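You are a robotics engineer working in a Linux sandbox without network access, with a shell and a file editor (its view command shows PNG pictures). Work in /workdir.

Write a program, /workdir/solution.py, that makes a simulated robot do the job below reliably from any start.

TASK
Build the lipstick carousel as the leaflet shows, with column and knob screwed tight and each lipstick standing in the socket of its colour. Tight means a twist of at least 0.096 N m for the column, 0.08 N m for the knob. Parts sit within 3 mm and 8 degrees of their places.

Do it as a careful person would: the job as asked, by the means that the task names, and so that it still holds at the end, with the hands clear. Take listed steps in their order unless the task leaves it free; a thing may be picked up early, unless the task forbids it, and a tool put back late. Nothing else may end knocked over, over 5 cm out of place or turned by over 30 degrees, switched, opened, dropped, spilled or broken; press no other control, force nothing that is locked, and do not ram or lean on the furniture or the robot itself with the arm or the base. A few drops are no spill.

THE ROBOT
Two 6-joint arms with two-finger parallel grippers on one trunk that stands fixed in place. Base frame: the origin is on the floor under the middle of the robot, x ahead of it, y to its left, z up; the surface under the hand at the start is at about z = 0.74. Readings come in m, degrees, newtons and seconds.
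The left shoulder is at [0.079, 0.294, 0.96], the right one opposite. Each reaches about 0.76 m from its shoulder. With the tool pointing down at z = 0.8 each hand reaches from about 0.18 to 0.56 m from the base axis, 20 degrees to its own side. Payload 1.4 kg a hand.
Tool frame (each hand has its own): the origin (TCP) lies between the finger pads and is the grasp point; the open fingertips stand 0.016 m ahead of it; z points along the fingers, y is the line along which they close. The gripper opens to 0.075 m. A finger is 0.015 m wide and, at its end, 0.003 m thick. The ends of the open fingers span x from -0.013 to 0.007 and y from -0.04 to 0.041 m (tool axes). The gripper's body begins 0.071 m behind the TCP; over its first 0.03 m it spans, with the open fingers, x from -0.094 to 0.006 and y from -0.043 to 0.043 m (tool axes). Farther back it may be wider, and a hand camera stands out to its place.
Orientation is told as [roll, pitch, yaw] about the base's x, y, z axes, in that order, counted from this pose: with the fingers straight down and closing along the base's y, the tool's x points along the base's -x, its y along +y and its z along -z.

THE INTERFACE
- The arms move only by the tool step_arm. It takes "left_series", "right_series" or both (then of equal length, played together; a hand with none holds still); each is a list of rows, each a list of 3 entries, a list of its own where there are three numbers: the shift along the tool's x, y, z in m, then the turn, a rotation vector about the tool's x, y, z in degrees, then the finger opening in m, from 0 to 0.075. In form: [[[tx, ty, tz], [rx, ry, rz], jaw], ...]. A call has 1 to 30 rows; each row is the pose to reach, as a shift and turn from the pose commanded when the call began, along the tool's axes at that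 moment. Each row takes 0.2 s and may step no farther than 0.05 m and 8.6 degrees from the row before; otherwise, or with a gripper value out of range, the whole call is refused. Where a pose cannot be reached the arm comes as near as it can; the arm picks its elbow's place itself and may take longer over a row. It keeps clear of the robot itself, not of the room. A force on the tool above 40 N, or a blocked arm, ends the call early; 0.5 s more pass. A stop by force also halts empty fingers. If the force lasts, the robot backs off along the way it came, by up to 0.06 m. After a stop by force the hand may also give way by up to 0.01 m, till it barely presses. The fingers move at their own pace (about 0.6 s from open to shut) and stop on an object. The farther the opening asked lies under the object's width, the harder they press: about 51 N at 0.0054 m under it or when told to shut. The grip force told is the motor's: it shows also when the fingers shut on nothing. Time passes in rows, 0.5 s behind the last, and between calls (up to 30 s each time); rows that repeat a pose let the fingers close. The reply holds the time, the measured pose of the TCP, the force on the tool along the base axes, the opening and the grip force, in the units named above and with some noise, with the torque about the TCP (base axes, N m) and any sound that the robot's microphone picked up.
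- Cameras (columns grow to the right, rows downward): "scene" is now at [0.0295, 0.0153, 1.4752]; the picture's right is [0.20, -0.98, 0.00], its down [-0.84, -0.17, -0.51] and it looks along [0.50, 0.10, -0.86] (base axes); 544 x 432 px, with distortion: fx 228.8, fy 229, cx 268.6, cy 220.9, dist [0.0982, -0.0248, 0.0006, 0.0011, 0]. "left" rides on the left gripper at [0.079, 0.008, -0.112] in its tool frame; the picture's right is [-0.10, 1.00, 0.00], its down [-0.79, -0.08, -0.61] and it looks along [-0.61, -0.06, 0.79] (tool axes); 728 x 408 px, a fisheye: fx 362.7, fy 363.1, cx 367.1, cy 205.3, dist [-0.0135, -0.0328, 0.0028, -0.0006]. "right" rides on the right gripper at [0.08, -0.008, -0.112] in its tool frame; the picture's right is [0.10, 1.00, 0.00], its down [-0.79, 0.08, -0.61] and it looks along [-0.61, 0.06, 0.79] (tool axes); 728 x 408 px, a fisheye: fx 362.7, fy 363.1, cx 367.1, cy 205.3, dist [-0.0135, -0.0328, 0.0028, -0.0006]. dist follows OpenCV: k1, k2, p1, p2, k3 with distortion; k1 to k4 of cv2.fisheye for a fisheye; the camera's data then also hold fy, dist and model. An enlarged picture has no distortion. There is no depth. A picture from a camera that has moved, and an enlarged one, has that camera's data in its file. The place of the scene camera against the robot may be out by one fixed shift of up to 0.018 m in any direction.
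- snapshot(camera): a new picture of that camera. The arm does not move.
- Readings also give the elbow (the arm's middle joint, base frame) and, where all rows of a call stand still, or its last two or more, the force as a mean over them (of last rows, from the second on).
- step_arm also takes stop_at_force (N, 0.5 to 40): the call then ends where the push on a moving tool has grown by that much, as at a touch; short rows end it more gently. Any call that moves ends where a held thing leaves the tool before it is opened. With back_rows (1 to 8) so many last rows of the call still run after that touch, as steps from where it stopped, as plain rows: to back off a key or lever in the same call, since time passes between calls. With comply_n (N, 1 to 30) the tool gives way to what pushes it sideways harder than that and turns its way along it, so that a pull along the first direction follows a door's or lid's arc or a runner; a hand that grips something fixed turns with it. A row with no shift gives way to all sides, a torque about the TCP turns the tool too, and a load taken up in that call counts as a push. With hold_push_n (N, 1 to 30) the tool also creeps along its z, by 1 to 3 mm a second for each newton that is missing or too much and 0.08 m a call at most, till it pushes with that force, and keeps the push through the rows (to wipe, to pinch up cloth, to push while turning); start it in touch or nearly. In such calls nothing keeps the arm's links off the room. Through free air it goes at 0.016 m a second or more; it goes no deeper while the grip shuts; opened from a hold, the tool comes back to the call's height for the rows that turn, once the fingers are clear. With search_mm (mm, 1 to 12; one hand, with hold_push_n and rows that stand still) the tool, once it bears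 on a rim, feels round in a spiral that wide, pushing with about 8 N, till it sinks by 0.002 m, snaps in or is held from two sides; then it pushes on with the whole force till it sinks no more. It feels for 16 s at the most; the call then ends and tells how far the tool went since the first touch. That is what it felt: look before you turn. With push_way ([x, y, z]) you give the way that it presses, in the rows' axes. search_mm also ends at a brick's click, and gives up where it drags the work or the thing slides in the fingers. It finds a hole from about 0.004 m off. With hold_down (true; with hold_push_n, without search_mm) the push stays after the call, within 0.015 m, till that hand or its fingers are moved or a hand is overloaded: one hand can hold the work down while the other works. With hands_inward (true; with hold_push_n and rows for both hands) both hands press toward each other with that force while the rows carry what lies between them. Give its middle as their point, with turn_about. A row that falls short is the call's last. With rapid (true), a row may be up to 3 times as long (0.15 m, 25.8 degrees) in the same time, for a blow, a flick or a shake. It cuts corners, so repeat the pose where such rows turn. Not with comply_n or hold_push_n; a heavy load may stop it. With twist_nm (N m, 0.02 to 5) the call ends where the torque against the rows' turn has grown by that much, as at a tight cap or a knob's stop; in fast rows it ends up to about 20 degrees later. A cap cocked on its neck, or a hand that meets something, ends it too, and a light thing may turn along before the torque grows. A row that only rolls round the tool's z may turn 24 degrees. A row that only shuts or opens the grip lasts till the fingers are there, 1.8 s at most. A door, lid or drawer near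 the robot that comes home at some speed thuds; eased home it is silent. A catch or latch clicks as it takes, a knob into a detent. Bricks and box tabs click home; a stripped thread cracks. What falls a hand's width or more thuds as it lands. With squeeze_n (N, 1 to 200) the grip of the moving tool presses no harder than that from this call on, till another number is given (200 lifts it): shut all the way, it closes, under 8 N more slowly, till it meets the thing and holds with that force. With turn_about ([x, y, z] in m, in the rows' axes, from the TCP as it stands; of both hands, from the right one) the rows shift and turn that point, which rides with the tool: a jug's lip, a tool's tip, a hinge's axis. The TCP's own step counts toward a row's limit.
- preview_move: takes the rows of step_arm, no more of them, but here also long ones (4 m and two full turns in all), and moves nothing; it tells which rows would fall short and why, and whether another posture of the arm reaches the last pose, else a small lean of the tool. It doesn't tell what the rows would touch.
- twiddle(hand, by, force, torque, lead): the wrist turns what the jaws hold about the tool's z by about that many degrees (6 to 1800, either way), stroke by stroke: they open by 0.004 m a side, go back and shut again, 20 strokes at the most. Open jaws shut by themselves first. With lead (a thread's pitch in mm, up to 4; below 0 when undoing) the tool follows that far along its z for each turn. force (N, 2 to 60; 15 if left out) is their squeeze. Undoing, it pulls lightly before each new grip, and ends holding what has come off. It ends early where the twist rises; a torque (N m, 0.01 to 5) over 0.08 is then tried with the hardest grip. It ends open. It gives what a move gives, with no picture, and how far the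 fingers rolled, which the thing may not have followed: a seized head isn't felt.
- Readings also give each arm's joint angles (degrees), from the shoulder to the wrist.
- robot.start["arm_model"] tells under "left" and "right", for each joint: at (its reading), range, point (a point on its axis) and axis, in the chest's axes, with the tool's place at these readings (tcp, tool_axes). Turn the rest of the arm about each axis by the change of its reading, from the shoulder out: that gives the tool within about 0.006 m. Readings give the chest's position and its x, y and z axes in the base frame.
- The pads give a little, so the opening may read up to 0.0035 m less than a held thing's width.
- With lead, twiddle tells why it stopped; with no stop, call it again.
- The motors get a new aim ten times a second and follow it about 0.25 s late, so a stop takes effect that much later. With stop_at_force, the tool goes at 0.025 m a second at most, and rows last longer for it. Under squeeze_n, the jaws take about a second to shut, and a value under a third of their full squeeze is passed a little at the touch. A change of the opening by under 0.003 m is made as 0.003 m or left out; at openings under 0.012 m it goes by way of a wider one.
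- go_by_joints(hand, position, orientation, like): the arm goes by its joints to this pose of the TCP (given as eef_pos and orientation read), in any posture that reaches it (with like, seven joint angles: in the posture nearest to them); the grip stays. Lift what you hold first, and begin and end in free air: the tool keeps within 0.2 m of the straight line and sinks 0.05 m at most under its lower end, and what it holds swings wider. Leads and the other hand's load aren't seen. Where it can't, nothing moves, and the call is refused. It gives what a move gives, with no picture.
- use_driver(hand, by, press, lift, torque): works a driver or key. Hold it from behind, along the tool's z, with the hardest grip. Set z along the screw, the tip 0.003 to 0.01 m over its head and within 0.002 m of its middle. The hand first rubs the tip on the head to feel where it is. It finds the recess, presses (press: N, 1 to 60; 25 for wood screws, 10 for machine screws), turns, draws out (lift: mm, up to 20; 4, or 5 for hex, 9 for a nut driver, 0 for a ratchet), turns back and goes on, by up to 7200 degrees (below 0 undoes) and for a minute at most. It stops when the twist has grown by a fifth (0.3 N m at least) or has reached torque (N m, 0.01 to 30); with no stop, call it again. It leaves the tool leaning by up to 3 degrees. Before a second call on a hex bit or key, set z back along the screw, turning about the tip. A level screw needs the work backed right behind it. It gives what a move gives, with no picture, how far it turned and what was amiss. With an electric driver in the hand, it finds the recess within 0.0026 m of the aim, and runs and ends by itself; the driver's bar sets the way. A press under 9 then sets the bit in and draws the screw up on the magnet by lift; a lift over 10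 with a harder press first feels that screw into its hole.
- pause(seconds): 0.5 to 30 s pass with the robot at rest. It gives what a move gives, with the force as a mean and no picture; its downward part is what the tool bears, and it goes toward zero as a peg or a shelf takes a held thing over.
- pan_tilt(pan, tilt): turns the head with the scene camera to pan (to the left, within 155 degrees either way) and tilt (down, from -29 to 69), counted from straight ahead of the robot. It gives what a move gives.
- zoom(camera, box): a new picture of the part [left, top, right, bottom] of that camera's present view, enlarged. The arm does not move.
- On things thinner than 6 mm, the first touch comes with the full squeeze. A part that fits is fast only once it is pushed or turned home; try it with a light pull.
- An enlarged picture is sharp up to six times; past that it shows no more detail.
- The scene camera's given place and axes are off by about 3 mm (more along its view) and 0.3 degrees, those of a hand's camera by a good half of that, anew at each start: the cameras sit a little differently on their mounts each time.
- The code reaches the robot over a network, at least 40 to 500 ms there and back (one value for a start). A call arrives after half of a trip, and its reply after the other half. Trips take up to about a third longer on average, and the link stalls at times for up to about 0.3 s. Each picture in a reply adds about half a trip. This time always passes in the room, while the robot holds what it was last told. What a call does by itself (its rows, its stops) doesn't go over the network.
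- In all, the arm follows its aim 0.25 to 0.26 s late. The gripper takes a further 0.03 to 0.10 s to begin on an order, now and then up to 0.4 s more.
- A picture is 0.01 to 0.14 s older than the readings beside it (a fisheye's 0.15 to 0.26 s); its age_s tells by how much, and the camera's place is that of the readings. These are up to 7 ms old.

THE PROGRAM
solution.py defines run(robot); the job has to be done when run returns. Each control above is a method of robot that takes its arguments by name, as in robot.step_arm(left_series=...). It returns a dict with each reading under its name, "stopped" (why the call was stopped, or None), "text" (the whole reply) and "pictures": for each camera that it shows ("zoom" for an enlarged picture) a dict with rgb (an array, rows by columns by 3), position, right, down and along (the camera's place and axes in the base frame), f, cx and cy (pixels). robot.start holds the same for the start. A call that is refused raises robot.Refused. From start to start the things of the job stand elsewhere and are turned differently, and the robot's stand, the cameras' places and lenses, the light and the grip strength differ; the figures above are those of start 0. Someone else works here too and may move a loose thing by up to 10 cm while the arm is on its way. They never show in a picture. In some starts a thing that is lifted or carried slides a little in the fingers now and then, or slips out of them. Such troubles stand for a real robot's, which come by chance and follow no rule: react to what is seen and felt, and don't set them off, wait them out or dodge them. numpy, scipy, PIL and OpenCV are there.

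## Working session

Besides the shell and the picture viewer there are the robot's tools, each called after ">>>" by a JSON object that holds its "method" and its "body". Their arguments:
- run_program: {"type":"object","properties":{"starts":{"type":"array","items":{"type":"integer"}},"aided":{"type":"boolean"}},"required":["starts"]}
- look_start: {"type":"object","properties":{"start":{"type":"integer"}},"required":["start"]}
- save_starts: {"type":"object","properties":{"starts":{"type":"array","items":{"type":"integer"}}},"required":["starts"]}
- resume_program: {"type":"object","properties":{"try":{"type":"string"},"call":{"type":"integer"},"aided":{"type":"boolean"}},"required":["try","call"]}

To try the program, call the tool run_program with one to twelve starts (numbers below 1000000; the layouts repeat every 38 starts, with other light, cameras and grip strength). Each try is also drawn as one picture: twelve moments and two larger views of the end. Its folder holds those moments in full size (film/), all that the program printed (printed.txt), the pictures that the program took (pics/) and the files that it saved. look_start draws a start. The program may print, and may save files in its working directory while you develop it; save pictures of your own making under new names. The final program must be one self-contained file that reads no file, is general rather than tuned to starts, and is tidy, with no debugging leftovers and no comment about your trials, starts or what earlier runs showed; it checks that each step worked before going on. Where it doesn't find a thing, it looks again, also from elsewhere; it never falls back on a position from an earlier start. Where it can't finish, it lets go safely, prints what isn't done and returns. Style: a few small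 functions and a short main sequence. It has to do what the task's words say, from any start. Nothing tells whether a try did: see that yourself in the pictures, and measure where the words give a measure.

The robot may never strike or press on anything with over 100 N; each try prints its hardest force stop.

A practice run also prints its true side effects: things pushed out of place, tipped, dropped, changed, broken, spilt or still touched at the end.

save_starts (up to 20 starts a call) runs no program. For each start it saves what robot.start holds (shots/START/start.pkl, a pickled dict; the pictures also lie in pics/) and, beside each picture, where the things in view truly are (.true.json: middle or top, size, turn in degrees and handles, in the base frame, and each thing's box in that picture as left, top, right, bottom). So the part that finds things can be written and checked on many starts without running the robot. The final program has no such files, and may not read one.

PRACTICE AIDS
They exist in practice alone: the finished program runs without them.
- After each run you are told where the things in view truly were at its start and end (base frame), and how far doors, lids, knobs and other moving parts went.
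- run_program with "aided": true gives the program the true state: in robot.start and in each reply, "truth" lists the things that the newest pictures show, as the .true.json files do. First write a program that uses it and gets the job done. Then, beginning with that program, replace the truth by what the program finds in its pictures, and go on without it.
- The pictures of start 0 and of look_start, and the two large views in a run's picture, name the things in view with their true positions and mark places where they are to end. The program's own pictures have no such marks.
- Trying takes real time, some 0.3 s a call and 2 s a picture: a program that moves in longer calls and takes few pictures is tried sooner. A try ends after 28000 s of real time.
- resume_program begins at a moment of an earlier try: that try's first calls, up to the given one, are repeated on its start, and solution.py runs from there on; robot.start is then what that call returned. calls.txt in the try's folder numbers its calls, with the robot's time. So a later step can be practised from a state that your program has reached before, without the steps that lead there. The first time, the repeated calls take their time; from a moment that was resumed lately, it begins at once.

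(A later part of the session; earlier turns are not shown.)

```bash
cd /workdir; sed -n 150,299p src/30_vision*; cat tools/plansim.py; cat tools/xall.py; cat tools/build.py
```

```text
    score = (np.sqrt(np.maximum(strength, 0)) * trust * np.exp(-0.5 * (steps / reach) ** 2))[:, 1:-1] * peak
    best = score.argmax(1) + 1
    before, top, after = (strength[rows, best + k] for k in (-1, 0, 1))
    offset = steps[best] + stride * np.clip((before - after) / np.minimum(2 * (before + after - 2 * top), -1e-9), -1, 1)
    found = pixels + offset[:, None] * normal
    plain = (score.max(1) > 0.04) & (top > 0.025) & view.shows(points, found)
    return normal, found, plain


class Fit:
    """The pose that lays a shape's edges on those in the views, near a guess with a covariance.

    share is the part of the edges in sight that the pictures bear out, count their number, and
    info what they tell about a twist of the pose.
    """

    def __init__(self, shape, guess, doubt, views, hiders=(), reach=6 * MM, start=None, slop=0.12 * MM):
        self.shape, self.pose, self.slop, sighted = shape, guess if start is None else start, slop, None
        for step in (1, 0.6, 0.35, 0.2, 0.1, 0):
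            if sighted is None or norm(gap(sighted, self.pose) * np.repeat([0.04, 1], 3)) > 2 * MM:
                sighted = self.pose
                edges = [self.edges_in(view, hiders) for view in views]
            matches = [self.match(view, *edge, reach * step) for view, edge in zip(views, edges)]
            for _ in range(3):
                self.info, pull, self.count = map(sum, zip(*(self.weigh(*match) for match in matches)))
                self.doubt = inv(self.info + inv(doubt))
                self.pose = nudge(self.pose, self.doubt @ (pull - np.linalg.solve(doubt, gap(guess, self.pose))))
        self.total = sum(len(edge[0]) for edge in edges)
        self.share, self.merit = self.count / max(self.total, 15 + 6 * len(views)), self.count - 0.35 * self.total

    def edges_in(self, view, hiders):
        T, eye = self.pose, view.place[:3, 3]
        size = norm(T[:3, 3] - eye) / view.lens["f"]
        points, along, out, colours = self.shape.edges(carry(inv(T), eye), np.clip(5 * size, 1.2 * MM, 4 * MM))
        keep = view.shows(carry(T, points))
        keep[keep] = in_sight(eye, carry(T, (points + 0.5 * MM * out)[keep]), [(self.shape, T), *hiders])
        return points[keep], along[keep], out[keep], colours[keep]

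    def match(self, view, points, along, out, colours, reach):
        if not len(points):
            return view, points, np.zeros((0, 2)), np.zeros((0, 2)), 1.0, 1.0
        there, turn = carry(self.pose, points), self.pose[:3, :3].T
        size = np.median(norm(there - view.place[:3, 3], axis=1)) / view.lens["f"]
        noise = np.hypot(0.3, self.slop / size)
        reach = np.clip(reach / size, 5 * noise, 40)
        normal, found, plain = find_edges(view, there, along @ turn, out @ turn, colours, reach)
        return view, points[plain], normal[plain], found[plain], noise, max(1.3 * noise, reach / 5)

    def weigh(self, view, points, normal, found, noise, slack):
        there = carry(self.pose, points)
        pixels = view.project(there)
        miss = ((found - pixels) * normal).sum(1)
        slope = np.stack([((view.project(there + 1e-5 * e) - pixels) * normal).sum(1) / 1e-5 for e in (X, Y, Z)], 1)
        jacobian = np.hstack([np.cross(there - self.pose[:3, 3], slope), slope])
        weight = 1 / (1 + (miss / slack) ** 2) / slack ** 2 / (2 + len(points) / 60)
        return (jacobian.T * weight) @ jacobian, (jacobian.T * weight) @ miss, (np.abs(miss) < 2.2 * noise).sum()


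def climb(score, guess, doubt, rounds=8, count=300):
    """The pose near a guess that scores best, by drawing from a narrowing cloud of poses."""
    middle, cloud = np.zeros(6), doubt
    for _ in range(rounds):
        twists = RANDOM.multivariate_normal(middle, cloud, count, method="cholesky")
        far = (twists @ inv(doubt) * twists).sum(1)
        best = twists[np.argsort(0.002 * far - score(nudge(guess, twists)))[:count // 10]]
        cloud = 0.3 * cloud + 0.7 * (best - middle).T @ (best - middle) / len(best)
        middle = best.mean(0)
    return nudge(guess, middle)


def peaks(places, scores, count, apart):
    """The indices of the best scores whose places lie apart."""
    scores, found = scores.astype(float), []
    while len(found) < count and np.isfinite(scores).any():
        found.append(scores.argmax())
        scores[norm(places - places[found[-1]], axis=1) < apart] = -np.inf
    return found


def agreement(view, patches, poses):
    """How well, at each pose, the view has the colour of each patch (points, colour, weight)."""
    total = 0
    for points, colour, weight in patches:
        there = carry(poses, points)
        pixels = view.project(there)
        match = view.pick(view.likeness(colour), pixels)
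        total = total + weight * ((match - 0.4) * view.shows(there, pixels)).sum(-1)
    return total


def contrast(view, points, out, poses):
    """How much, at each pose, the view changes across a shape's edges."""
    if not len(points):
        return np.zeros(len(poses))
    some, image = RANDOM.permutation(len(points))[:90], np.log(cv2.blur(view.rgb, (3, 3)) + np.float32(8))
    inner, outer = (view.project(carry(poses, (points + side * out)[some]).astype(np.float32)) for side in (-1.3 * MM, 1.3 * MM))
    change = np.abs(view.pick(image, inner) - view.pick(image, outer)).max(-1)
    return (np.minimum(change, 0.2) * view.shows(carry(poses, points[some]), outer)).mean(-1)


def board_patches():
    """Points on and round the board with the colours that they should have."""
    flat = np.vstack([grid([-135, -112, -104, -96, -88, -65, 0, 65, 88, 96, 104, 112, 135], range(-375, 376, 25), [0]),
                      grid(range(-90, 91, 20), [-425, -402, -394, -386, -378, 378, 386, 394, 402, 425], [0])]) * MM
    on = beyond_board(*flat.T[:2]) < 0
    top = np.vstack([flat[on], 68 * MM * circle(30), 76 * MM * circle(30)])
    top = top[BOARD.distance(top + 6 * MM * Z) > 5 * MM]
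    foot = np.vstack([radius * MM * circle(30) for radius in (30, 46, 55)]) + 14 * MM * Z
    holders = np.vstack([13 * MM * circle(10) + np.r_[at, 8] * MM for at in HOLDERS])
    return [(top, "board", 1 / 300), (flat[~on] + TABLE * Z / 2, "wood", 1 / 300),
            (foot, "white", 1 / 150), (holders, "white", 1 / 200)]


BOARD_PATCHES = board_patches()


def locate_camera(view, doubt, hiders=()):
    """Corrects a view's place by the board that it shows. doubt is about the camera's own place.

    Returns what the picture told about that place, or None if it did not show the board well.
    """
    to_board = repivot(-view.place[:3, 3])
    doubt = to_board @ doubt @ to_board.T
    looseness = np.sqrt(np.trace(doubt[3:, 3:]))
    starts, least = [HERE], 30
    if looseness > 6 * MM:
        starts += [climb(lambda poses: agreement(view, BOARD_PATCHES, poses), HERE, doubt, 10) for _ in range(3)]
        least = 120
    fits = [Fit(BOARD, HERE, doubt, [view], hiders, np.clip(2 * looseness, 3 * MM, 6 * MM), start) for start in starts]
    best = max(fits, key=lambda fit: fit.count)
    if best.share < 0.45 or best.count < least:
        return None
    view.place = inv(best.pose) @ view.place
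    return to_board.T @ best.info @ to_board


def find_board(view):
    """The board's pose in the robot's frame from a view of the scene camera, or None."""
    def score(poses):
        return agreement(view, BOARD_PATCHES, poses)

    x, y, yaw = grid(np.arange(0.28, 0.7, 0.025), np.arange(-0.35, 0.36, 0.035), np.arange(-70, 71, 7) * DEG).T
    guesses = shift(x, y, 0.752) @ spin(Z, yaw)
    scores, fits = np.concatenate([score(some) for some in np.array_split(guesses, 20)]), []
    for guess in guesses[peaks(guesses[:, :3, 3], scores, 4, 0.06)]:
        guess = climb(score, guess, spread([0.3 * DEG, 0.3 * DEG, 4 * DEG], [20 * MM, 25 * MM, 10 * MM]))
        fits.append(Fit(BOARD, guess, spread([0.3 * DEG, 0.3 * DEG, 1 * DEG], 10 * MM), [view], reach=10 * MM))
    best = max(fits, key=lambda fit: fit.count * fit.share)
    foot_seen = view.shows(carry(best.pose, 60 * MM * circle(20))).mean() > 0.5
    return best.pose if best.share > 0.4 and best.count > 100 and foot_seen else None
# planning-level simulation: ideal arms, no pictures.  plansim.py layout[:baselayout] ...
import sys,os,pickle,time
sys.path.insert(0,'/workdir/tools')
exec(open('/workdir/tools/core.py').read())
R0=np.diag([-1.,1,-1])
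LAY=pickle.load(open('/workdir/view/layouts.pkl','rb'))
KINDS={k.name:k for k in [FOOT,RING,LOWER_TIER,UPPER_TIER,DIVIDER,COLUMN,KNOB]+LIPSTICKS}
def r1(v,n=0): return str(np.round(v,n).tolist()).replace(' ','').replace('.0','')
def tilt(T): return round(np.degrees(np.arccos(np.clip(-T[2,2],-1,1))))
class Mock:
    class Refused(Exception): pass
    def __init__(s):
        s.start=pickle.load(open('/workdir/shots/0/start.pkl','rb')); s.T={}; s.w={'left':.075,'right':.075}; s.t=0
        for h in s.w:
            T=pose(at=s.start[h+'_eef_pos']); T[:3,:3]=Rotation.from_euler('xyz',s.start[h+'_orientation'],degrees=True).as_matrix()@R0; s.T[h]=T
    def step_arm(s,**kw):
        for h,a in zip(s.T,s.b.arms):
            rows=kw.get(h+'_series')
            if rows: s.T[h]=s.T[h]@pose(np.radians(rows[-1][1]),rows[-1][0]); s.w[h]=rows[-1][2] or a.span-.001; s.t+=0.2*len(rows)+0.8
        r=dict(stopped=None,clock=s.t,text='')
        for h,T in s.T.items():
            r[h+'_eef_pos']=T[:3,3].tolist(); r[h+'_orientation']=Rotation.from_matrix(T[:3,:3]@R0).as_euler('xyz',degrees=True).tolist(); r[h+'_gripper_width']=s.w[h]; r[h+'_torque']=[0,0,0]
        return r
def look(b,arm):
    v=type('V',(),dict(place=arm.tool@arm.mount,located=True,arm=arm)); b.views=b.views[-23:]+[v]; return v
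Bench.look=look; Calibration.PLAY=1e-6
def see_part(b,p,*a): p.state='loose'; return 1
def see_grip(*a): pass
def follow_carousel(*a): return True
def find_lost(b):
    for p in b.parts_that_are('lost'): p.state='loose'
def read_collars(b): b.sockets=dict(zip(LIPSTICKS,RANDOM.permutation(SOCKETS)*MM))
def wind_down(arm,part,way,rows): part.pose=shift(z=TIGHT[part.kind]-part.pose[2,3])@part.pose
def turn(arm,way,*a): arm.settle(way[0],1.5*MM); return 1
class Fit0(Fit):
    def __init__(s,shape,guess,*a,**k): s.pose=guess; s.share=0
Fit=Fit0
OUT=[]
def wrap(name,before=None,after=None):
    f=globals()[name]
    @functools.wraps(f)
    def g(*a):
        before and before(*a)
        try: r=f(*a)
        except Trouble as e:
            if not getattr(e,'told',0): e.told=1; OUT.append(f'!!{name}:{e}')
            raise
        after and after(r,*a); return r
    globals()[name]=g
wrap('take',lambda b,p,m,*x:OUT.append(f'{p.kind.name[:3]}{m.arm.side[0].upper()}{m.merit:.1f}'))
wrap('advance',None,lambda r,b,p:r or OUT.append(f'NOWAY({p.kind.name} {r1(p.middle/MM)})'))
wrap('move_aside',None,lambda r,b,p:OUT.append('<aside' if r else f'NOASIDE({p.kind.name} {r1(p.middle/MM)})'))
for n in('put','screw','build_in','check','free_hands'): wrap(n)
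def make(st,base=None):
    m=Mock(); b=m.b=Bench(m); B,leaf,parts=LAY[st]
    for a in b.arms: a.follow([a.q,HOME])
    b.stand_at(LAY[st if base is None else base][0]); b.leaflet=(LEAFLET,leaf)
    for a in b.arms: a.calibration=Calibration(a.shoulder)
    for p,(n,T,flat) in zip(b.parts,parts): p.state,p.pose,p.flat,p.new='loose',T.copy(),flat,True
    return b
def play(b,first=0,stop=99):
    try:
        for s in steps_for(b)[first:stop]:
            for k in range(3):
                try: free_hands(b); find_lost(b); s[0](b,*s[1:]); break
                except Trouble:
                    if k==2: raise
        return 'OK'
    except Trouble as e: return f'FAIL {e}'
if __name__=='__main__':
  for a in sys.argv[1:]:
    t=time.process_time(); OUT.clear(); b=make(*map(int,a.split(':'))); r=play(b)
    print(a,r,f'cpu {time.process_time()-t:.0f}',' '.join(o for o in OUT if not(o[3:4] in 'LR' and o[4:5] in '-0' and float(o[4:])>-2.5)),'| takes',sum(o[3:4] in 'LR' and o[4:5] in '-0' for o in OUT),flush=True)
def run(robot):
    carry_on(Bench(Spy(robot)))
import glob,sys,os
os.chdir('/workdir')
parts=[open(f).read().strip('\n') for f in sorted(glob.glob('src/[0-9]*.py'))]
code='\n\n\n'.join(parts)+'\n'
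open('tools/core.py','w').write(code)
compile(code,'core.py','exec')
if len(sys.argv)>1:
    if sys.argv[1]=='final': open('solution.py','w').write(code)
    else: open('solution.py','w').write(code+'\n\n'+open('tools/devrun.py').read()+'\n'+open(sys.argv[1]).read())
print(len(code.splitlines()),'lines')
```

```bash
cd /workdir; cp -r src src_038; cat tools/ed.py; cat tools/t_car.py; cat tools/off.py; ls runs/038_start17 | head -50; grep -n "feel_in\|Trouble\|TROUBLE" runs/038_start17/log.txt | head -30
```

```text
def sub(p,a,b):
    p='/workdir/'+p; s=open(p).read(); assert s.count(a)==1,(p,a,s.count(a)); open(p,'w').write(s.replace(a,b))
def span(p,a,b,new):
    p='/workdir/'+p; s=open(p).read(); i=s.index(a); j=s.index(b,i) if b else len(s); open(p,'w').write(s[:i]+new+s[j:])
from off import *
import core,glob,re,time
rng=np.random.default_rng(0); k=0; tk=core.track; SET=[(0.65,0.15),(0.85,0.06)]; res=collections.defaultdict(list); last=[0]
for d in sorted(glob.glob('/workdir/runs/03[678]_*')):
    for l in open(d+'/log.txt'):
        m=re.match(r'   (grip) (\d+) (\S+) (\S+) (\w+) \((\[.*\]), (\S+), (\S+)\)',l)
        if not m: continue
        k+=1
        if k%4!=int(sys.argv[1]): continue
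        b=restore(Dummy(),f'{d}/cp_v{m[2]}.pkl'); V=b.views; core.track=tk
        try:
            if not follow_carousel(b,V): continue
        except Trouble: continue
        built=b.parts_that_are('built'); P=max([p for p in built if p.kind in(FOOT,LOWER_TIER,UPPER_TIER)],key=lambda p:p.middle[2]); ref=P.pose; T0=[p.pose for p in built]
        for C in (HERE,shift(*rng.uniform(-8,8,2)*MM)@spin(Z,rng.uniform(-30,30)*DEG),spin(Z,rng.uniform(-15,15)*DEG)):
            out=[]
            for S in SET:
                def t2(*a): last[0]=tk(*a,*S); return last[0]
                core.track=t2
                for p,T in zip(built,T0): p.pose=C@T
                t=time.process_time()
                try: follow_carousel(b,V)
                except Trouble: pass
                g=gap(ref,P.pose)*U; bad=norm(g[3:])>1 or (P.kind is not FOOT and abs(g[2])>1.5); out.append((bad,r1(g[2:5]),round(last[0].share,2),last[0].total,round(time.process_time()-t,1)))
                res[S,C is HERE].append(bad)
            if any(o[0] for o in out): print(d[-11:],m[2],P.kind.name[:5],m[5],r1(gap(HERE,C)[2:5]*U[2:5],0),*[o[1:] for o in out])
print({k:(int(sum(v)),len(v)) for k,v in res.items()})
# offline access to checkpoints
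import os,sys
sys.path.insert(0,'/workdir/tools')
from core import *
os.makedirs('/tmp/w',exist_ok=True); os.chdir('/tmp/w')
exec(open('/workdir/tools/devrun.py').read())
class Dummy: pass
calls.txt
cp_117.pkl
cp_149.pkl
cp_15.pkl
cp_184.pkl
cp_230.pkl
cp_262.pkl
cp_293.pkl
cp_304.pkl
cp_343.pkl
cp_397.pkl
cp_431.pkl
cp_451.pkl
cp_54.pkl
cp_612.pkl
cp_88.pkl
cp_end.pkl
cp_s174.pkl
cp_s47.pkl
cp_s518.pkl
cp_s560.pkl
cp_s603.pkl
cp_v103.pkl
cp_v117.pkl
cp_v121.pkl
cp_v131.pkl
cp_v149.pkl
cp_v153.pkl
cp_v188.pkl
cp_v195.pkl
cp_v198.pkl
cp_v212.pkl
cp_v230.pkl
cp_v234.pkl
cp_v245.pkl
cp_v262.pkl
cp_v266.pkl
cp_v276.pkl
cp_v293.pkl
cp_v304.pkl
cp_v308.pkl
cp_v320.pkl
cp_v339.pkl
cp_v343.pkl
cp_v401.pkl
cp_v413.pkl
cp_v431.pkl
cp_v435.pkl
cp_v444.pkl
cp_v451.pkl
```

```bash
cd /workdir; cat tools/devrun.py; cat tools/xinj.py; cat tools/sum.py
```

```text
# ---- development harness
import pickle, time, os, sys, traceback, json
np.set_printoptions(linewidth=200,suppress=True,precision=2)
LOG=open('log.txt','w')
def log(*a): print(*a,file=LOG,flush=True)
class Spy:
    def __init__(s,r): s.r=r; s.start=r.start; s.Refused=r.Refused; s.n=0; s.hist=[]; s.clock=0; s.pics=0; s.last=None
    def __getattr__(s,n):
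        f=getattr(s.r,n)
        def g(**kw):
            r=f(**kw); s.n+=1; s.clock=r.get('clock',s.clock); s.last=r
            if n in('snapshot','zoom'): s.seen=r.get('truth'); s.pics+=1; s.hist.append(s.seen)
            if r.get('stopped'): log('   stopped',s.n,r['stopped'][11:].replace('the torque grew by the amount asked','torque')[:70].split(';')[0])
            if 'out of reach' in r.get('text','') and n=='step_arm': log('   SHORT',s.n,r['text'][r['text'].index('out of reach')+12:][:200].replace(', approached as far as the arm can: ','').split('\n')[0])
            return r
        return g
KINDS={k.name:k for k in [FOOT,RING,LOWER_TIER,UPPER_TIER,DIVIDER,COLUMN,KNOB]+LIPSTICKS}
class Pk(pickle.Pickler):
    def persistent_id(s,o):
        if isinstance(o,Kind): return o.name
        if isinstance(o,Spy): return 'robot'
        if o is LEAFLET: return 'LEAFLET'
        if o is UNKNOWN_LEAFLET: return 'UNKNOWN_LEAFLET'
def checkpoint(bench,name,views=0):
    v=bench.views; bench.views=[dict(vars(w),maps={},arm=bench.arms.index(w.arm),rgb=cv2.imencode('.png',w.rgb)[1],masked=cv2.imencode('.png',w.masked)[1]) for w in v[len(v)-min(views,len(v)):]]
    st=dict(vars(bench),seen=getattr(bench.robot,'seen',None)); st['arms']=[dict(vars(a),calibration=vars(a.calibration),part=a.part and bench.parts.index(a.part),reply=None,fellow=None) for a in bench.arms]; st['parts']=[vars(p) for p in bench.parts]; st['n']=bench.robot.n
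    with open(f'cp_{name}.pkl','wb') as f: Pk(f).dump(st)
    bench.views=v
def restore(robot,path):
    class U(pickle.Unpickler):
        def persistent_load(s,i): return robot if i=='robot' else KINDS.get(i) or globals()[i]
    st=U(open(path,'rb')).load(); b=Bench.__new__(Bench); robot.n=st.pop('n')
    def mk(c,d): o=c.__new__(c); o.__dict__.update(d); return o
    st['parts']=[mk(Part,{'new':False,'alarms':0,'misses':0}|d) for d in st['parts']]
    st['arms']=[mk(Arm,dict({'lag':np.zeros(6)}|d,calibration=mk(Calibration,d['calibration']),part=None if d['part'] is None else st['parts'][d['part']])) for d in st['arms']]
    if len(st['parts'])<15: st['parts'].append(Part(FOOT,'built',np.eye(4)))
    st['views']=[mk(View,dict(d,arm=st['arms'][d['arm']],rgb=cv2.imdecode(d['rgb'],-1),masked=cv2.imdecode(d['masked'],-1))) for d in st['views']]
    robot.seen=st.pop('seen',None); st.setdefault('sockets',{}); b.__dict__.update(st); b.stand_at(b.base); return b
def true_board(robot):
    o=[o for o in robot.start['truth'] if o['name']=='carousel foot'][0]
    return shift(*o['centre'][:2],.752)@spin(Z,(o['yaw']+90)*DEG)
def vs_truth(bench,kind,T):
    """estimate minus truth (mm), tilt est/true"""
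    c=(T@kind.middle)[:3,3]; L=[o for o in (getattr(bench.robot,'seen',None) or []) if o['name'] in kind.name]
    if not L: return None
    Bi=inv(bench.TB); o=min(L,key=lambda o:norm(carry(Bi,o['centre'])-c))
    return ((c-carry(Bi,o['centre']))/MM).round(1).tolist(),round(float(np.degrees(np.arccos(np.clip(T[2,2],-1,1)))),1),o['tilt']
def keep(view,name): checkpoint(B,f'v{name}',1)
U=np.repeat([1/DEG,1/MM],3)
def r1(v,n=1): return str(np.round(v,n).tolist()).replace(' ','')
def tr(robot,*names): return ' '.join(f"{o['name'][-6:]}{r1(carry(inv(B.TB),o['centre'])/MM,0)}y{o['yaw']:.0f}t{o['tilt']}" for o in getattr(robot,'seen',None) or [] if any(n in o['name'] for n in names))
def tilt(T): return round(np.degrees(np.arccos(np.clip(-T[2,2],-1,1))))
B=None
def hook(name,before=None,after=None):
    f=globals()[name]
    @functools.wraps(f)
    def g(*a,**k):
        c=before and before(*a,**k)
        try: r=f(*a,**k)
        except Trouble as e:
            if not getattr(e,'told',0): e.told=1; log(f' !! {name} call {B.robot.n}: {e}')
            raise
        after and after(r,c,*a,**k); return r
    globals()[name]=g
def trace(bench):
    global B; B=bench; R=bench.robot
    if 'truth' in R.start and not hasattr(bench,'TB'): bench.TB=true_board(R)
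    F=lambda f:f'{f.share:.2f}/{f.total}'
    force=lambda a:r1(R.last[a.side+'_force'],0)
    def begin(b,step,*p):
        checkpoint(b,str(R.n)); log(f'## {b.step} {step.__name__} {p and p[0].kind.name} call {R.n} t {R.clock:.0f}')
    hook('insist',begin)
    hook('advance',lambda b,p:checkpoint(b,str(R.n)),lambda r,c,b,p:r or log('   no way for',p.kind.name))
    hook('move_aside',lambda b,p:log('   aside',p.kind.name))
    hook('hand_over',lambda b,p,s:log('   hand over',p.kind.name))
    hook('find_lost',lambda b:[p for p in b.parts if p.state=='lost'],lambda r,c,b:c and log(f' found call {R.n}',[(p.kind.name[:6],p.state[0],p.pose is not None and r1(p.middle/MM,0),p.pose is not None and 180-tilt(p.pose),int(p.flat)) for p in c]))
    hook('take',lambda b,p,m,*x:log(f' take {p.kind.name} {m.arm.side} call {R.n} merit {m.merit:.1f} w {m.grip["width"]/MM:.0f} at {r1(m.grip["tool"][:3,3]/MM,0)} tilts {tilt(m.start@m.grip["tool"])} {tilt(m.goal@m.grip["tool"])} from {r1(m.start[:3,3]/MM,0)} to {r1(m.goal[:3,3]/MM,0)} {180-tilt(m.goal)}'))
    hook('pinch',None,lambda r,c,arm,s:abs(arm.width-arm.span+.001)>.0012 and log(f'   pinch {arm.width/MM:.1f}'))
    last={}
    loc=lambda v:''.join(w.arm.side[0] if w.located else w.arm.side[0].upper() for w in v)
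    hook('see_grip',lambda b,a,v:(a.held,checkpoint(b,f'v{R.n}',len(v))),lambda f,c,b,a,v:log(f'   grip {R.n}',r1(gap(c[0],a.held)*U),F(last[a.part.kind]),loc(v),vs_truth(B,a.part.kind,a.held) or ''))
    hook('track',None,lambda f,c,k,*a:last.update({k:f}))
    dabs=[]
    hook('touch_down',None,lambda r,c,a,t,d:dabs.append(round(r/MM,1)))
    hook('feel_in',lambda a,*x:(dabs.clear(),a.grip),lambda r,c,a,m,d,w:log('   dabs',r1(dabs),r1(gap(a.tool@inv(c[1]),a.held)[3:]/MM)))
    tw=[]
    hook('turn',None,lambda r,c,a,w,s,p:(tw.append(round(r,2)),s>15 and (log(f'   twists {tw} squeeze {s}'),tw.clear())))
    hook('see_part',lambda b,p,v,*a:(p.pose,checkpoint(b,f'v{R.n}',len(v))),lambda r,c,b,p,v,*a:log(f'   part {R.n}',r1(gap(c[0],p.pose)*U),f'{r:.2f}',loc(v),vs_truth(B,p.kind,p.pose) or ''))
    def fc(r,c,b,v):
        p=max(c,key=lambda p:p.middle[2]); d=gap(c[p],p.pose)*U
        if last[p.kind].total and(not r or norm(d)>1.5 or last[p.kind].share<.55): log('   carousel',r,r1(d[2:5]),F(last[p.kind]),r1(p.pose[:2,3]/MM),tr(R,'foot'))
    hook('follow_carousel',lambda b,v:{p:p.pose for p in b.parts if p.state=='built' and p.kind in(FOOT,LOWER_TIER,UPPER_TIER)},fc)
    for n in('slip_in','tip_in'): hook(n,None,lambda r,c,a,g,d:r or log('   enter',r,r1(gap(HERE,inv(g)@a.held)*U),force(a)))
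    hook('let_go',lambda a:a.part and log('   let go',r1(gap(a.part.pose,a.held)*U),force(a)))
    hook('best_stroke',None,lambda r,c,b,p:log(f' stroke {r[0].side} {7.5*(len(r[2])-1)} deg at {r1(r[2][0][:3,3]/MM,0)} tilt {tilt(r[2][0])}'))
    hook('screw',lambda b,p:log('   before',tr(R,p.kind.name)),lambda r,c,b,p:log('   screwed',tr(R,'foot','column','knob','tier')))
    hook('read_collars',None,lambda r,c,b:log('   sockets',{k.colour:int(norm(SOCKETS*MM-v,axis=1).argmin()) for k,v in b.sockets.items()}))
    hook('search',lambda b,s,*x:checkpoint(b,f's{R.n}',24))
    told=set(); look=Bench.look; pic=Arm.picture
    def look2(b,arm):
        was=[p for p in b.parts if p.state=='loose']; v=look(b,arm)
        for p in was:
            if p.state=='lost': log(f' !! call {R.n} gone: {p.kind.name}',vs_truth(b,p.kind,p.pose)); keep(v,R.n)
        if all(p.pose is not None for p in b.parts):
            for o in getattr(R,'seen',None) or []:
                c=carry(inv(b.TB),o['centre']); L=[(next((a.held for a in b.arms if a.part is p),p.pose)@p.kind.middle)[:3,3] for p in b.parts if o['name'] in p.kind.name]
                key=(o['name'],*np.round(c/(6*MM)))
                if L and min(norm(c-m) for m in L)>4*MM and key not in told: told.add(key); log(f'   TRUTH call {R.n} {o["name"]} at {r1(c/MM,0)} t{o["tilt"]} off {min(norm(c-m) for m in L)/MM:.0f}')
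        return v
    def pic2(a):
        n,T=R.n,a.tool; v=pic(a)
        if R.n>n+2: log(f'   creep call {n}',R.n-n-1,r1(gap(T,a.tool)*U))
        return v
    Bench.look=look2; Arm.picture=pic2
    for n in('put','set_down','build_in','free_hands','best_detour','check'): hook(n)
def verdict(b):
    if not b.robot.seen: return ''
    L=max(b.robot.hist[-4:],key=len); Bi=inv(b.TB); by=lambda n:[(carry(Bi,o['centre'])/MM,o) for o in L if o['name']==n]
    col=by('column')[0][0]; bad=[]
    for n,r,z,k in(('lower tier',0,39,1),('upper tier',0,118,1),('column',0,99,1),('knob',0,145,1),('divider',45,59,4),('lipstick',42,147,5)):
        if len(by(n))!=k: bad.append(f'{len(by(n))} {n}')
        for c,o in by(n):
            if abs(norm((c-col)[:2])-r)>2 or abs(c[2]-z)>1.2 or o['tilt']>3: bad.append(f"{n} {r1(c-col*[1,1,0],0)} t{o['tilt']}")
    return f"{bad or 'OK'} foot {r1(col[:2],0)}"
def carry_on(bench,skip=0,stop=99):
    trace(bench); steps=[(globals()[s.__name__],*p) for s,*p in steps_for(bench)]
    try:
        if not skip and not hasattr(bench,'placed'): bench.find_own_place(); bench.placed=1
        for k,s in enumerate(steps):
            if skip<=k<stop: bench.step=k; insist(bench,*s)
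        log('## DONE',bench.robot.n,bench.robot.clock); print('done',verdict(bench))
    except Trouble as e: print('trouble',bench.step,e)
    except Exception: log(traceback.format_exc()); print('CRASH',traceback.format_exc()[-300:])
    checkpoint(bench,'end')
    with contextlib.suppress(Trouble):
        free_hands(bench)
        for arm in bench.arms: bench.park(arm)
def start_number(robot):
    import glob
    for f in glob.glob('/workdir/shots/*/start.pkl'):
        s=pickle.load(open(f,'rb'))
        if norm(np.subtract(s['left_eef_pos'],robot.start['left_eef_pos']))+norm(np.subtract(s['right_eef_pos'],robot.start['right_eef_pos']))<.002: return int(f.split('/')[-2])
def inject(bench,slips=(),slide=0.0,moved=(),seed=0):
    """slips, moved: lists of (word, nth take of such a part)"""
    rng=np.random.default_rng(seed); R=bench.robot; count=collections.Counter(); state={'slip':0,'follow':0}
    tk,fo,pl=take,Arm.follow,Arm.play
    def take2(b,part,move,*x):
        word=part.kind.name.split()[-1] if 'tier' not in part.kind.name else part.kind.name.split()[0]; count[word]+=word!='lipstick' or b.step>9; key=(word,count[word])
        if key in moved:
            for _ in range(200):
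                d=rng.uniform(.03,.1)*circle(36)[rng.integers(36)]; T=nudge(move.start,np.r_[0,0,rng.normal(0,.3),d])
                if room_for(part.kind.skin,shift(z=.002)@T,b.things(part))>.0015 and move.arm.reach((T@move.grip['tool']@BACK)[None])>0 and move.arm.room((T@move.grip['tool']@BACK)[None],b.things(part),gripper_balls(.04))>.01:
                    log(' INJECT moved',r1(d/MM,0)); move=move._replace(start=T); break
        tk(b,part,move,*x); a=move.arm
        if key in slips: state['slip']=1
        elif rng.uniform()<slide:
            tw=np.r_[a.tool[:3,1]*rng.choice([-1,1])*rng.uniform(5,11)*DEG,0,0,0]; d=Z-(Z@a.tool[:3,1])*a.tool[:3,1]; tw[3:]=unit(d)*rng.uniform(3,7)*MM
            held=nudge(a.tool,tw)@inv(a.grip); a.grip=inv(held)@a.tool; log(' INJECT slide',r1(tw*U))
    def follow2(a,route):
        state['follow']=1
        try: fo(a,route)
        finally: state['follow']=0
    def play2(a,aims):
        if a.part and state['slip'] and state['follow']:
            state['slip']=0; pl(a,aims[:rng.integers(1,len(aims)+1)]); log(f' INJECT slip call {R.n} at',r1(a.held[:3,3]/MM,0))
            a.jaws(a.width+8*MM,rest=1); a.jaws(0,rest=1); raise Trouble('injected slip')
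        pl(a,aims)
    globals()['take']=take2; Arm.follow=follow2; Arm.play=play2
PLAN={16:dict(slide=0.3),17:dict(slips=[('divider',2)]),18:dict(slips=[('upper',1)]),19:dict(slips=[('column',1)])}
def run(robot):
    n=start_number(robot); b=Bench(Spy(robot)); log('start',n,PLAN.get(n)); inject(b,seed=n or 0,**PLAN.get(n,{})); carry_on(b)
# compact anomalies of runs: sum.py prefix...
import sys,glob,re,ast
for pre in sys.argv[1:]:
  for d in sorted(glob.glob(f'/workdir/runs/{pre}*')):
    try: L=open(d+'/log.txt').read().splitlines()
    except OSError: continue
    print('==',d.split('/')[-1],L[-1][:40] if L else '', '|', sum(l.startswith(' take') for l in L),'takes',sum('SHORT' in l for l in L),'short', open(d+'/printed.txt').read().strip()[-50:])
    step=''; shown=None; seen={}
    for l in L:
        if l.startswith('##'): step=' '.join(l.split()[1:-2]); continue
        odd=l.startswith(' !!') or 'TRUTH' in l or 'INJECT' in l or 'SHORT' in l or 'no way' in l or 'enter False' in l or 'pinch' in l or (l.startswith('   dabs') and l.split()[1].count(',')>2) or 'Error' in l or 'aside' in l or 'hand over' in l or ('stopped' in l and 'torque' not in l) or (l.startswith(' found') and len(l)<400)
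        m=re.search(r'(grip|part) .*? ([\d.]+)(/\d+)? \w+ \((\[.*\]), ([\d.]+), (\d+)\)',l)
        if m:
            e=ast.literal_eval(m[4]); odd|=max(map(abs,e))>2.9 or abs(float(m[5])-int(m[6]))%180>4.5 and abs(abs(float(m[5])-int(m[6]))-180)>4.5 or (float(m[2])<.45 and int((m[3] or '/99')[1:])>20)
        if 'carousel False' in l and not re.search(r'/\d\d? ',l): odd=True
        if 'twists' in l and not l.endswith('squeeze 40'): odd=True
        key=(step,re.sub(r'[-\d.,]+','',l)[:25]); seen[key]=seen.get(key,0)+odd
        if odd and seen[key]<=4:
            if shown!=step: print(' #',step); shown=step
            print(re.sub(r'\.0\b','',l.replace(', ',','))[:170])
```

```bash
cd /workdir; grep -n "## 7" -A22 runs/038_start17/log.txt | cut -c1-200 | head -60; ls runs/038_start17 | tail -25 | tr '\n' ' '; ls runs/038_start17/pics | sed -n '60,100p' | tr '\n' ' '
```

```text
86:## 7 build_in knob call 431 t 976
87- take knob left call 431 merit -4.7 w 27 at [9.0,0.0,9.0] tilts 49 41 from [-144.0,-130.0,16.0] to [15.0,302.0,14.0] 90
88-   part 435 [-0.0,-0.0,-0.0,-1.1,0.4,-0.0] 0.75 l ([-1.1, 0.1, 0.5], 180.0, 180)
89-   grip 444 [1.6,0.0,0.1,0.0,0.3,-1.0] 0.87/77 l ([0.0, -1.2, -1.8], 89.0, 91)
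90-   let go [-0.1,-0.3,-0.0,0.3,0.6,-0.2] [-0.0,-1.0,1.0]
91-   part 451 [0.0,-0.0,-0.2,-0.8,-0.2,-0.0] 0.71 l ([0.2, -1.2, -0.0], 90.0, 90)
92- take knob left call 451 merit -0.6 w 27 at [-8.0,0.0,19.0] tilts 36 54 from [14.0,301.0,14.0] to [-0.0,1.0,140.0] 0
93-   part 455 [-0.0,-0.0,0.0,-0.1,1.0,-0.0] 0.78 l ([0.1, -0.1, -0.0], 90.0, 90)
94-   TRUTH call 464 knob at [1.0,1.0,179.0] t2 off 5
95-   grip 466 [-0.6,-4.5,-0.1,4.0,0.4,-4.7] 0.80/76 rl ([-0.4, -0.3, -0.7], 4.1, 2)
96-   dabs [2.0,2.8,2.6,2.2,2.8,2.5,2.3,2.7,2.0,2.6] [0.0,0.0,0.0]
97-   enter False [-0.4,-0.8,0.9,0.5,-2.0,-0.5] [-2.0,2.0,5.0]
98-   TRUTH call 495 bearing ring at [-3.0,3.0,47.0] t1 off 27
99-   TRUTH call 495 lower tier at [-2.0,2.0,66.0] t1 off 28
100-   TRUTH call 495 divider at [38.0,20.0,87.0] t6 off 29
101-   TRUTH call 495 divider at [-22.0,43.0,86.0] t5 off 28
102-   TRUTH call 495 divider at [16.0,-40.0,86.0] t7 off 27
103-   TRUTH call 495 divider at [-42.0,-22.0,85.0] t6 off 27
104-   TRUTH call 495 upper tier at [-4.0,0.0,144.0] t1 off 26
105-   TRUTH call 495 column at [-4.0,1.0,125.0] t1 off 26
106- !! follow_carousel call 495: the carousel is not where it should be
107-   TRUTH call 499 bearing ring at [37.0,-97.0,66.0] t61 off 113
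108-   TRUTH call 499 lower tier at [38.0,-113.0,75.0] t61 off 124
cp_v304.pkl cp_v308.pkl cp_v320.pkl cp_v339.pkl cp_v343.pkl cp_v401.pkl cp_v413.pkl cp_v431.pkl cp_v435.pkl cp_v444.pkl cp_v451.pkl cp_v455.pkl cp_v466.pkl cp_v502.pkl cp_v58.pkl cp_v69.pkl cp_v84.pkl cp_v88.pkl cp_v92.pkl film film.png log.txt pics printed.txt solution.py 147_left.png 152_left.json 152_left.png 161_right.json 161_right.png 163_left.json 163_left.png 180_right.json 180_right.png 182_left.json 182_left.png 187_left.json 187_left.png 202_left.json 202_left.png 205_left.json 205_left.png 210_left.json 210_left.png 213_left.json 213_left.png 217_left.json 217_left.png 221_right.json 221_right.png 226_left.json 226_left.png 233_left.json 233_left.png 237_right.json 237_right.png 250_left.json 250_left.png 252_right.json 252_right.png 269_left.json 269_left.png 271_right.json 271_right.png 275_left.json 275_left.png 
```

```bash
cd /workdir; for d in runs/03[3-8]_*; do awk '/^## 7/{f=1} /^## 8/{f=0} f&&/dabs/{print FILENAME, $0}' $d/log.txt; done | cut -c6-120; echo; for d in runs/03[3-8]_*; do awk '/^## 4/{f=1} /^## 5/{f=0} f&&/dabs/{print FILENAME, $0}' $d/log.txt; done | cut -c6-120
```

```text
033_start6/log.txt    dabs [6.7] [0.3,0.1,0.0]
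033_start7/log.txt    dabs [7.5] [-0.3,-0.0,0.0]
035_start5/log.txt    dabs [1.4,6.2] [-0.6,-0.1,0.0]
036_start10/log.txt    dabs [0.7,2.7] [0.5,-0.4,0.7]
036_start11/log.txt    dabs [1.3,2.7] [1.1,-0.6,1.3]
036_start8/log.txt    dabs [1.6,2.9] [0.7,0.3,1.6]
036_start9/log.txt    dabs [1.2,1.2,1.3,1.2,2.7] [-1.5,-0.4,1.2]
037_start12/log.txt    dabs [0.7,2.3] [-0.5,0.3,0.7]
037_start13/log.txt    dabs [0.7,2.8] [-0.1,0.1,0.7]
037_start14/log.txt    dabs [1.2,2.8] [-0.2,0.4,1.2]
037_start15/log.txt    dabs [0.8,1.1,0.0,0.6,0.1,0.2,-0.3,-1.3,-0.0,-1.1] [0.0,0.0,0.0]
037_start15/log.txt    dabs [0.0,1.2] [0.0,0.6,0.0]
038_start16/log.txt    dabs [1.5,1.9,2.0,1.9,1.8,2.0,2.1,1.8,1.6,2.1] [0.0,0.0,0.0]
038_start16/log.txt    dabs [2.0,1.7,2.1,2.1,2.1,2.2,2.4,2.1,1.9,2.2] [0.0,0.0,0.0]
038_start16/log.txt    dabs [2.3,2.4,2.3,2.3,2.4,2.1,2.1,2.3,2.4,3.7] [1.8,1.1,2.3]
038_start17/log.txt    dabs [2.0,2.8,2.6,2.2,2.8,2.5,2.3,2.7,2.0,2.6] [0.0,0.0,0.0]
038_start18/log.txt    dabs [2.1,3.5] [-1.6,1.2,2.1]
038_start19/log.txt    dabs [1.7,3.2] [-0.9,-0.1,1.7]

036_start10/log.txt    dabs [2.6,4.7,4.8,3.4,3.3,8.4] [-0.1,-1.4,2.6]
036_start11/log.txt    dabs [2.0,8.2] [-1.4,-0.4,2.0]
036_start8/log.txt    dabs [1.1,7.1] [0.6,1.4,1.1]
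036_start9/log.txt    dabs [3.3,9.3] [-0.7,0.7,3.3]
037_start12/log.txt    dabs [1.2,7.0] [-0.6,-0.3,1.2]
037_start13/log.txt    dabs [2.3,3.9,3.6,8.3] [-0.2,-0.1,2.3]
037_start14/log.txt    dabs [1.9,7.9] [-0.6,0.1,1.9]
037_start15/log.txt    dabs [0.6,2.0,1.4,2.6,2.5,5.2] [-1.6,-1.6,0.6]
038_start16/log.txt    dabs [0.6,6.6] [-0.5,0.4,0.6]
038_start17/log.txt    dabs [2.0,4.2,7.6] [-0.8,0.2,2.0]
038_start18/log.txt    dabs [2.2,4.4,8.3] [-1.3,-0.2,2.2]
038_start19/log.txt    dabs [1.8,5.0,7.7] [-0.1,-0.1,1.8]
```

```bash
cd /workdir; grep "## 7" -A22 runs/038_start16/log.txt | cut -c1-170 | head -30; grep "## 7" -A16 runs/037_start15/log.txt | cut -c1-170
```

```text
## 7 build_in knob call 442 t 1010
 take knob right call 442 merit -4.8 w 20 at [8.0,0.0,-4.0] tilts 51 39 from [-143.0,-170.0,16.0] to [-157.0,-228.0,2.0] 90
   part 446 [0.0,0.0,0.0,-0.5,0.2,-0.0] 0.76 r ([-0.2, 0.4, 0.6], 179.8, 180)
   grip 455 [-0.6,-0.3,0.1,0.5,-0.9,0.1] 0.79/71 r ([-0.9, 0.5, -0.3], 90.3, 91)
   let go [-0.1,-0.1,0.1,0.5,0.3,1.5] [0.0,1.0,1.0]
   part 462 [-0.0,-0.0,-1.1,-0.6,-0.9,-0.0] 0.73 r ([0.2, -0.1, 0.0], 90.0, 90)
 take knob right call 462 merit -0.7 w 27 at [-11.0,0.0,21.0] tilts 34 58 from [-157.0,-229.0,2.0] to [-0.0,2.0,140.0] 0
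   part 466 [-0.0,-0.0,0.5,0.1,0.0,-0.0] 0.62 r ([0.4, 0.0, -0.0], 90.0, 90)
 INJECT slide [6.4,3.7,1.3,-0.5,-0.3,3.5]
   TRUTH call 474 knob at [5.0,3.0,188.0] t7 off 5
   carousel True [-0.5,0.2,-2.1] 0.57/258 [-0.0,-0.0] l foot[0.0,0.0,33.0]y-90t0
   grip 474 [-0.2,-1.4,-0.1,0.4,-0.3,2.0] 0.87/69 R ([-4.2, -0.9, -1.4], 1.1, 7)
   dabs [1.5,1.9,2.0,1.9,1.8,2.0,2.1,1.8,1.6,2.1] [0.0,0.0,0.0]
   enter False [0.7,-0.7,-0.2,0.2,-1.9,-0.0] [-2.0,-4.0,3.0]
   carousel True [0.1,-1.4,1.2] 0.64/301 [-1.4,1.2] l foot[0.0,0.0,33.0]y-90t0
   grip 501 [-0.4,-0.4,-0.0,0.1,-0.2,-0.0] 0.87/68 R ([-5.5, 0.7, -1.8], 0.5, 5)
   dabs [2.0,1.7,2.1,2.1,2.1,2.2,2.4,2.1,1.9,2.2] [0.0,0.0,0.0]
   enter False [0.9,-0.8,-0.3,2.0,0.1,-0.1] [-2.0,-3.0,3.0]
   grip 532 [0.1,-0.1,-0.0,0.1,0.0,0.1] 0.87/75 lR ([-4.0, -1.0, -0.9], 0.3, 4)
   dabs [2.3,2.4,2.3,2.3,2.4,2.1,2.1,2.3,2.4,3.7] [1.8,1.1,2.3]
   let go [0.3,-0.3,0.0,-0.2,0.6,1.1] [-2.0,-4.0,-1.0]
   TRUTH call 562 divider at [9.0,-49.0,62.0] t71 off 6
   carousel True [1.3,0.5,0.8] 0.61/506 [0.2,1.3] l foot[1.0,2.0,33.0]y-90t0
## 7 build_in knob call 420 t 946
 take knob right call 420 merit -0.2 w 27 at [-4.0,0.0,21.0] tilts 23 23 from [-35.0,-154.0,-0.0] to [1.0,0.0,140.0] 0
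   part 424 [-0.0,0.0,0.0,0.4,0.2,0.0] 0.79 r ([0.4, 0.3, -0.5], 0.1, 0)
 INJECT slip call 429 at [-2.0,-113.0,96.0]
 !! put call 431: injected slip
   let go [0.0,0.0,0.0,0.0,0.0,0.0] [1.0,0.0,1.0]
   TRUTH call 437 knob at [-1.0,-113.0,22.0] t0 off 88
   part 446 [0.0,-0.0,0.0,0.4,-0.2,0.0] 0.68 rrrr ([0.4, -0.1, 0.6], 0.2, 0)
   part 446 [0.0,-0.0,-0.0,0.3,0.0,-0.0] 0.81 rr ([0.3, 0.1, 0.7], 0.1, 0)
 found call 446 [('knob', 'l', '[-1.0,-113.0,21.0]', 2, 0)]
 take knob right call 446 merit -0.2 w 27 at [-5.0,0.0,28.0] tilts 27 27 from [-0.0,-113.0,7.0] to [1.0,0.0,140.0] 0
   part 450 [1.2,3.4,-0.0,-1.2,0.1,0.9] 0.88 r ([-0.1, 0.3, -0.1], 1.4, 0)
   TRUTH call 458 knob at [2.0,0.0,180.0] t2 off 4
   grip 460 [0.0,1.3,-0.0,-0.9,-0.1,-3.4] 0.88/88 lr ([-1.7, -0.1, 0.6], 1.2, 2)
   dabs [0.8,1.1,0.0,0.6,0.1,0.2,-0.3,-1.3,-0.0,-1.1] [0.0,0.0,0.0]
   enter False [0.6,-0.7,0.3,0.4,-1.9,3.1] [-0.0,0.0,5.0]
   TRUTH call 487 divider at [0.0,-46.0,59.0] t0 off 14
```

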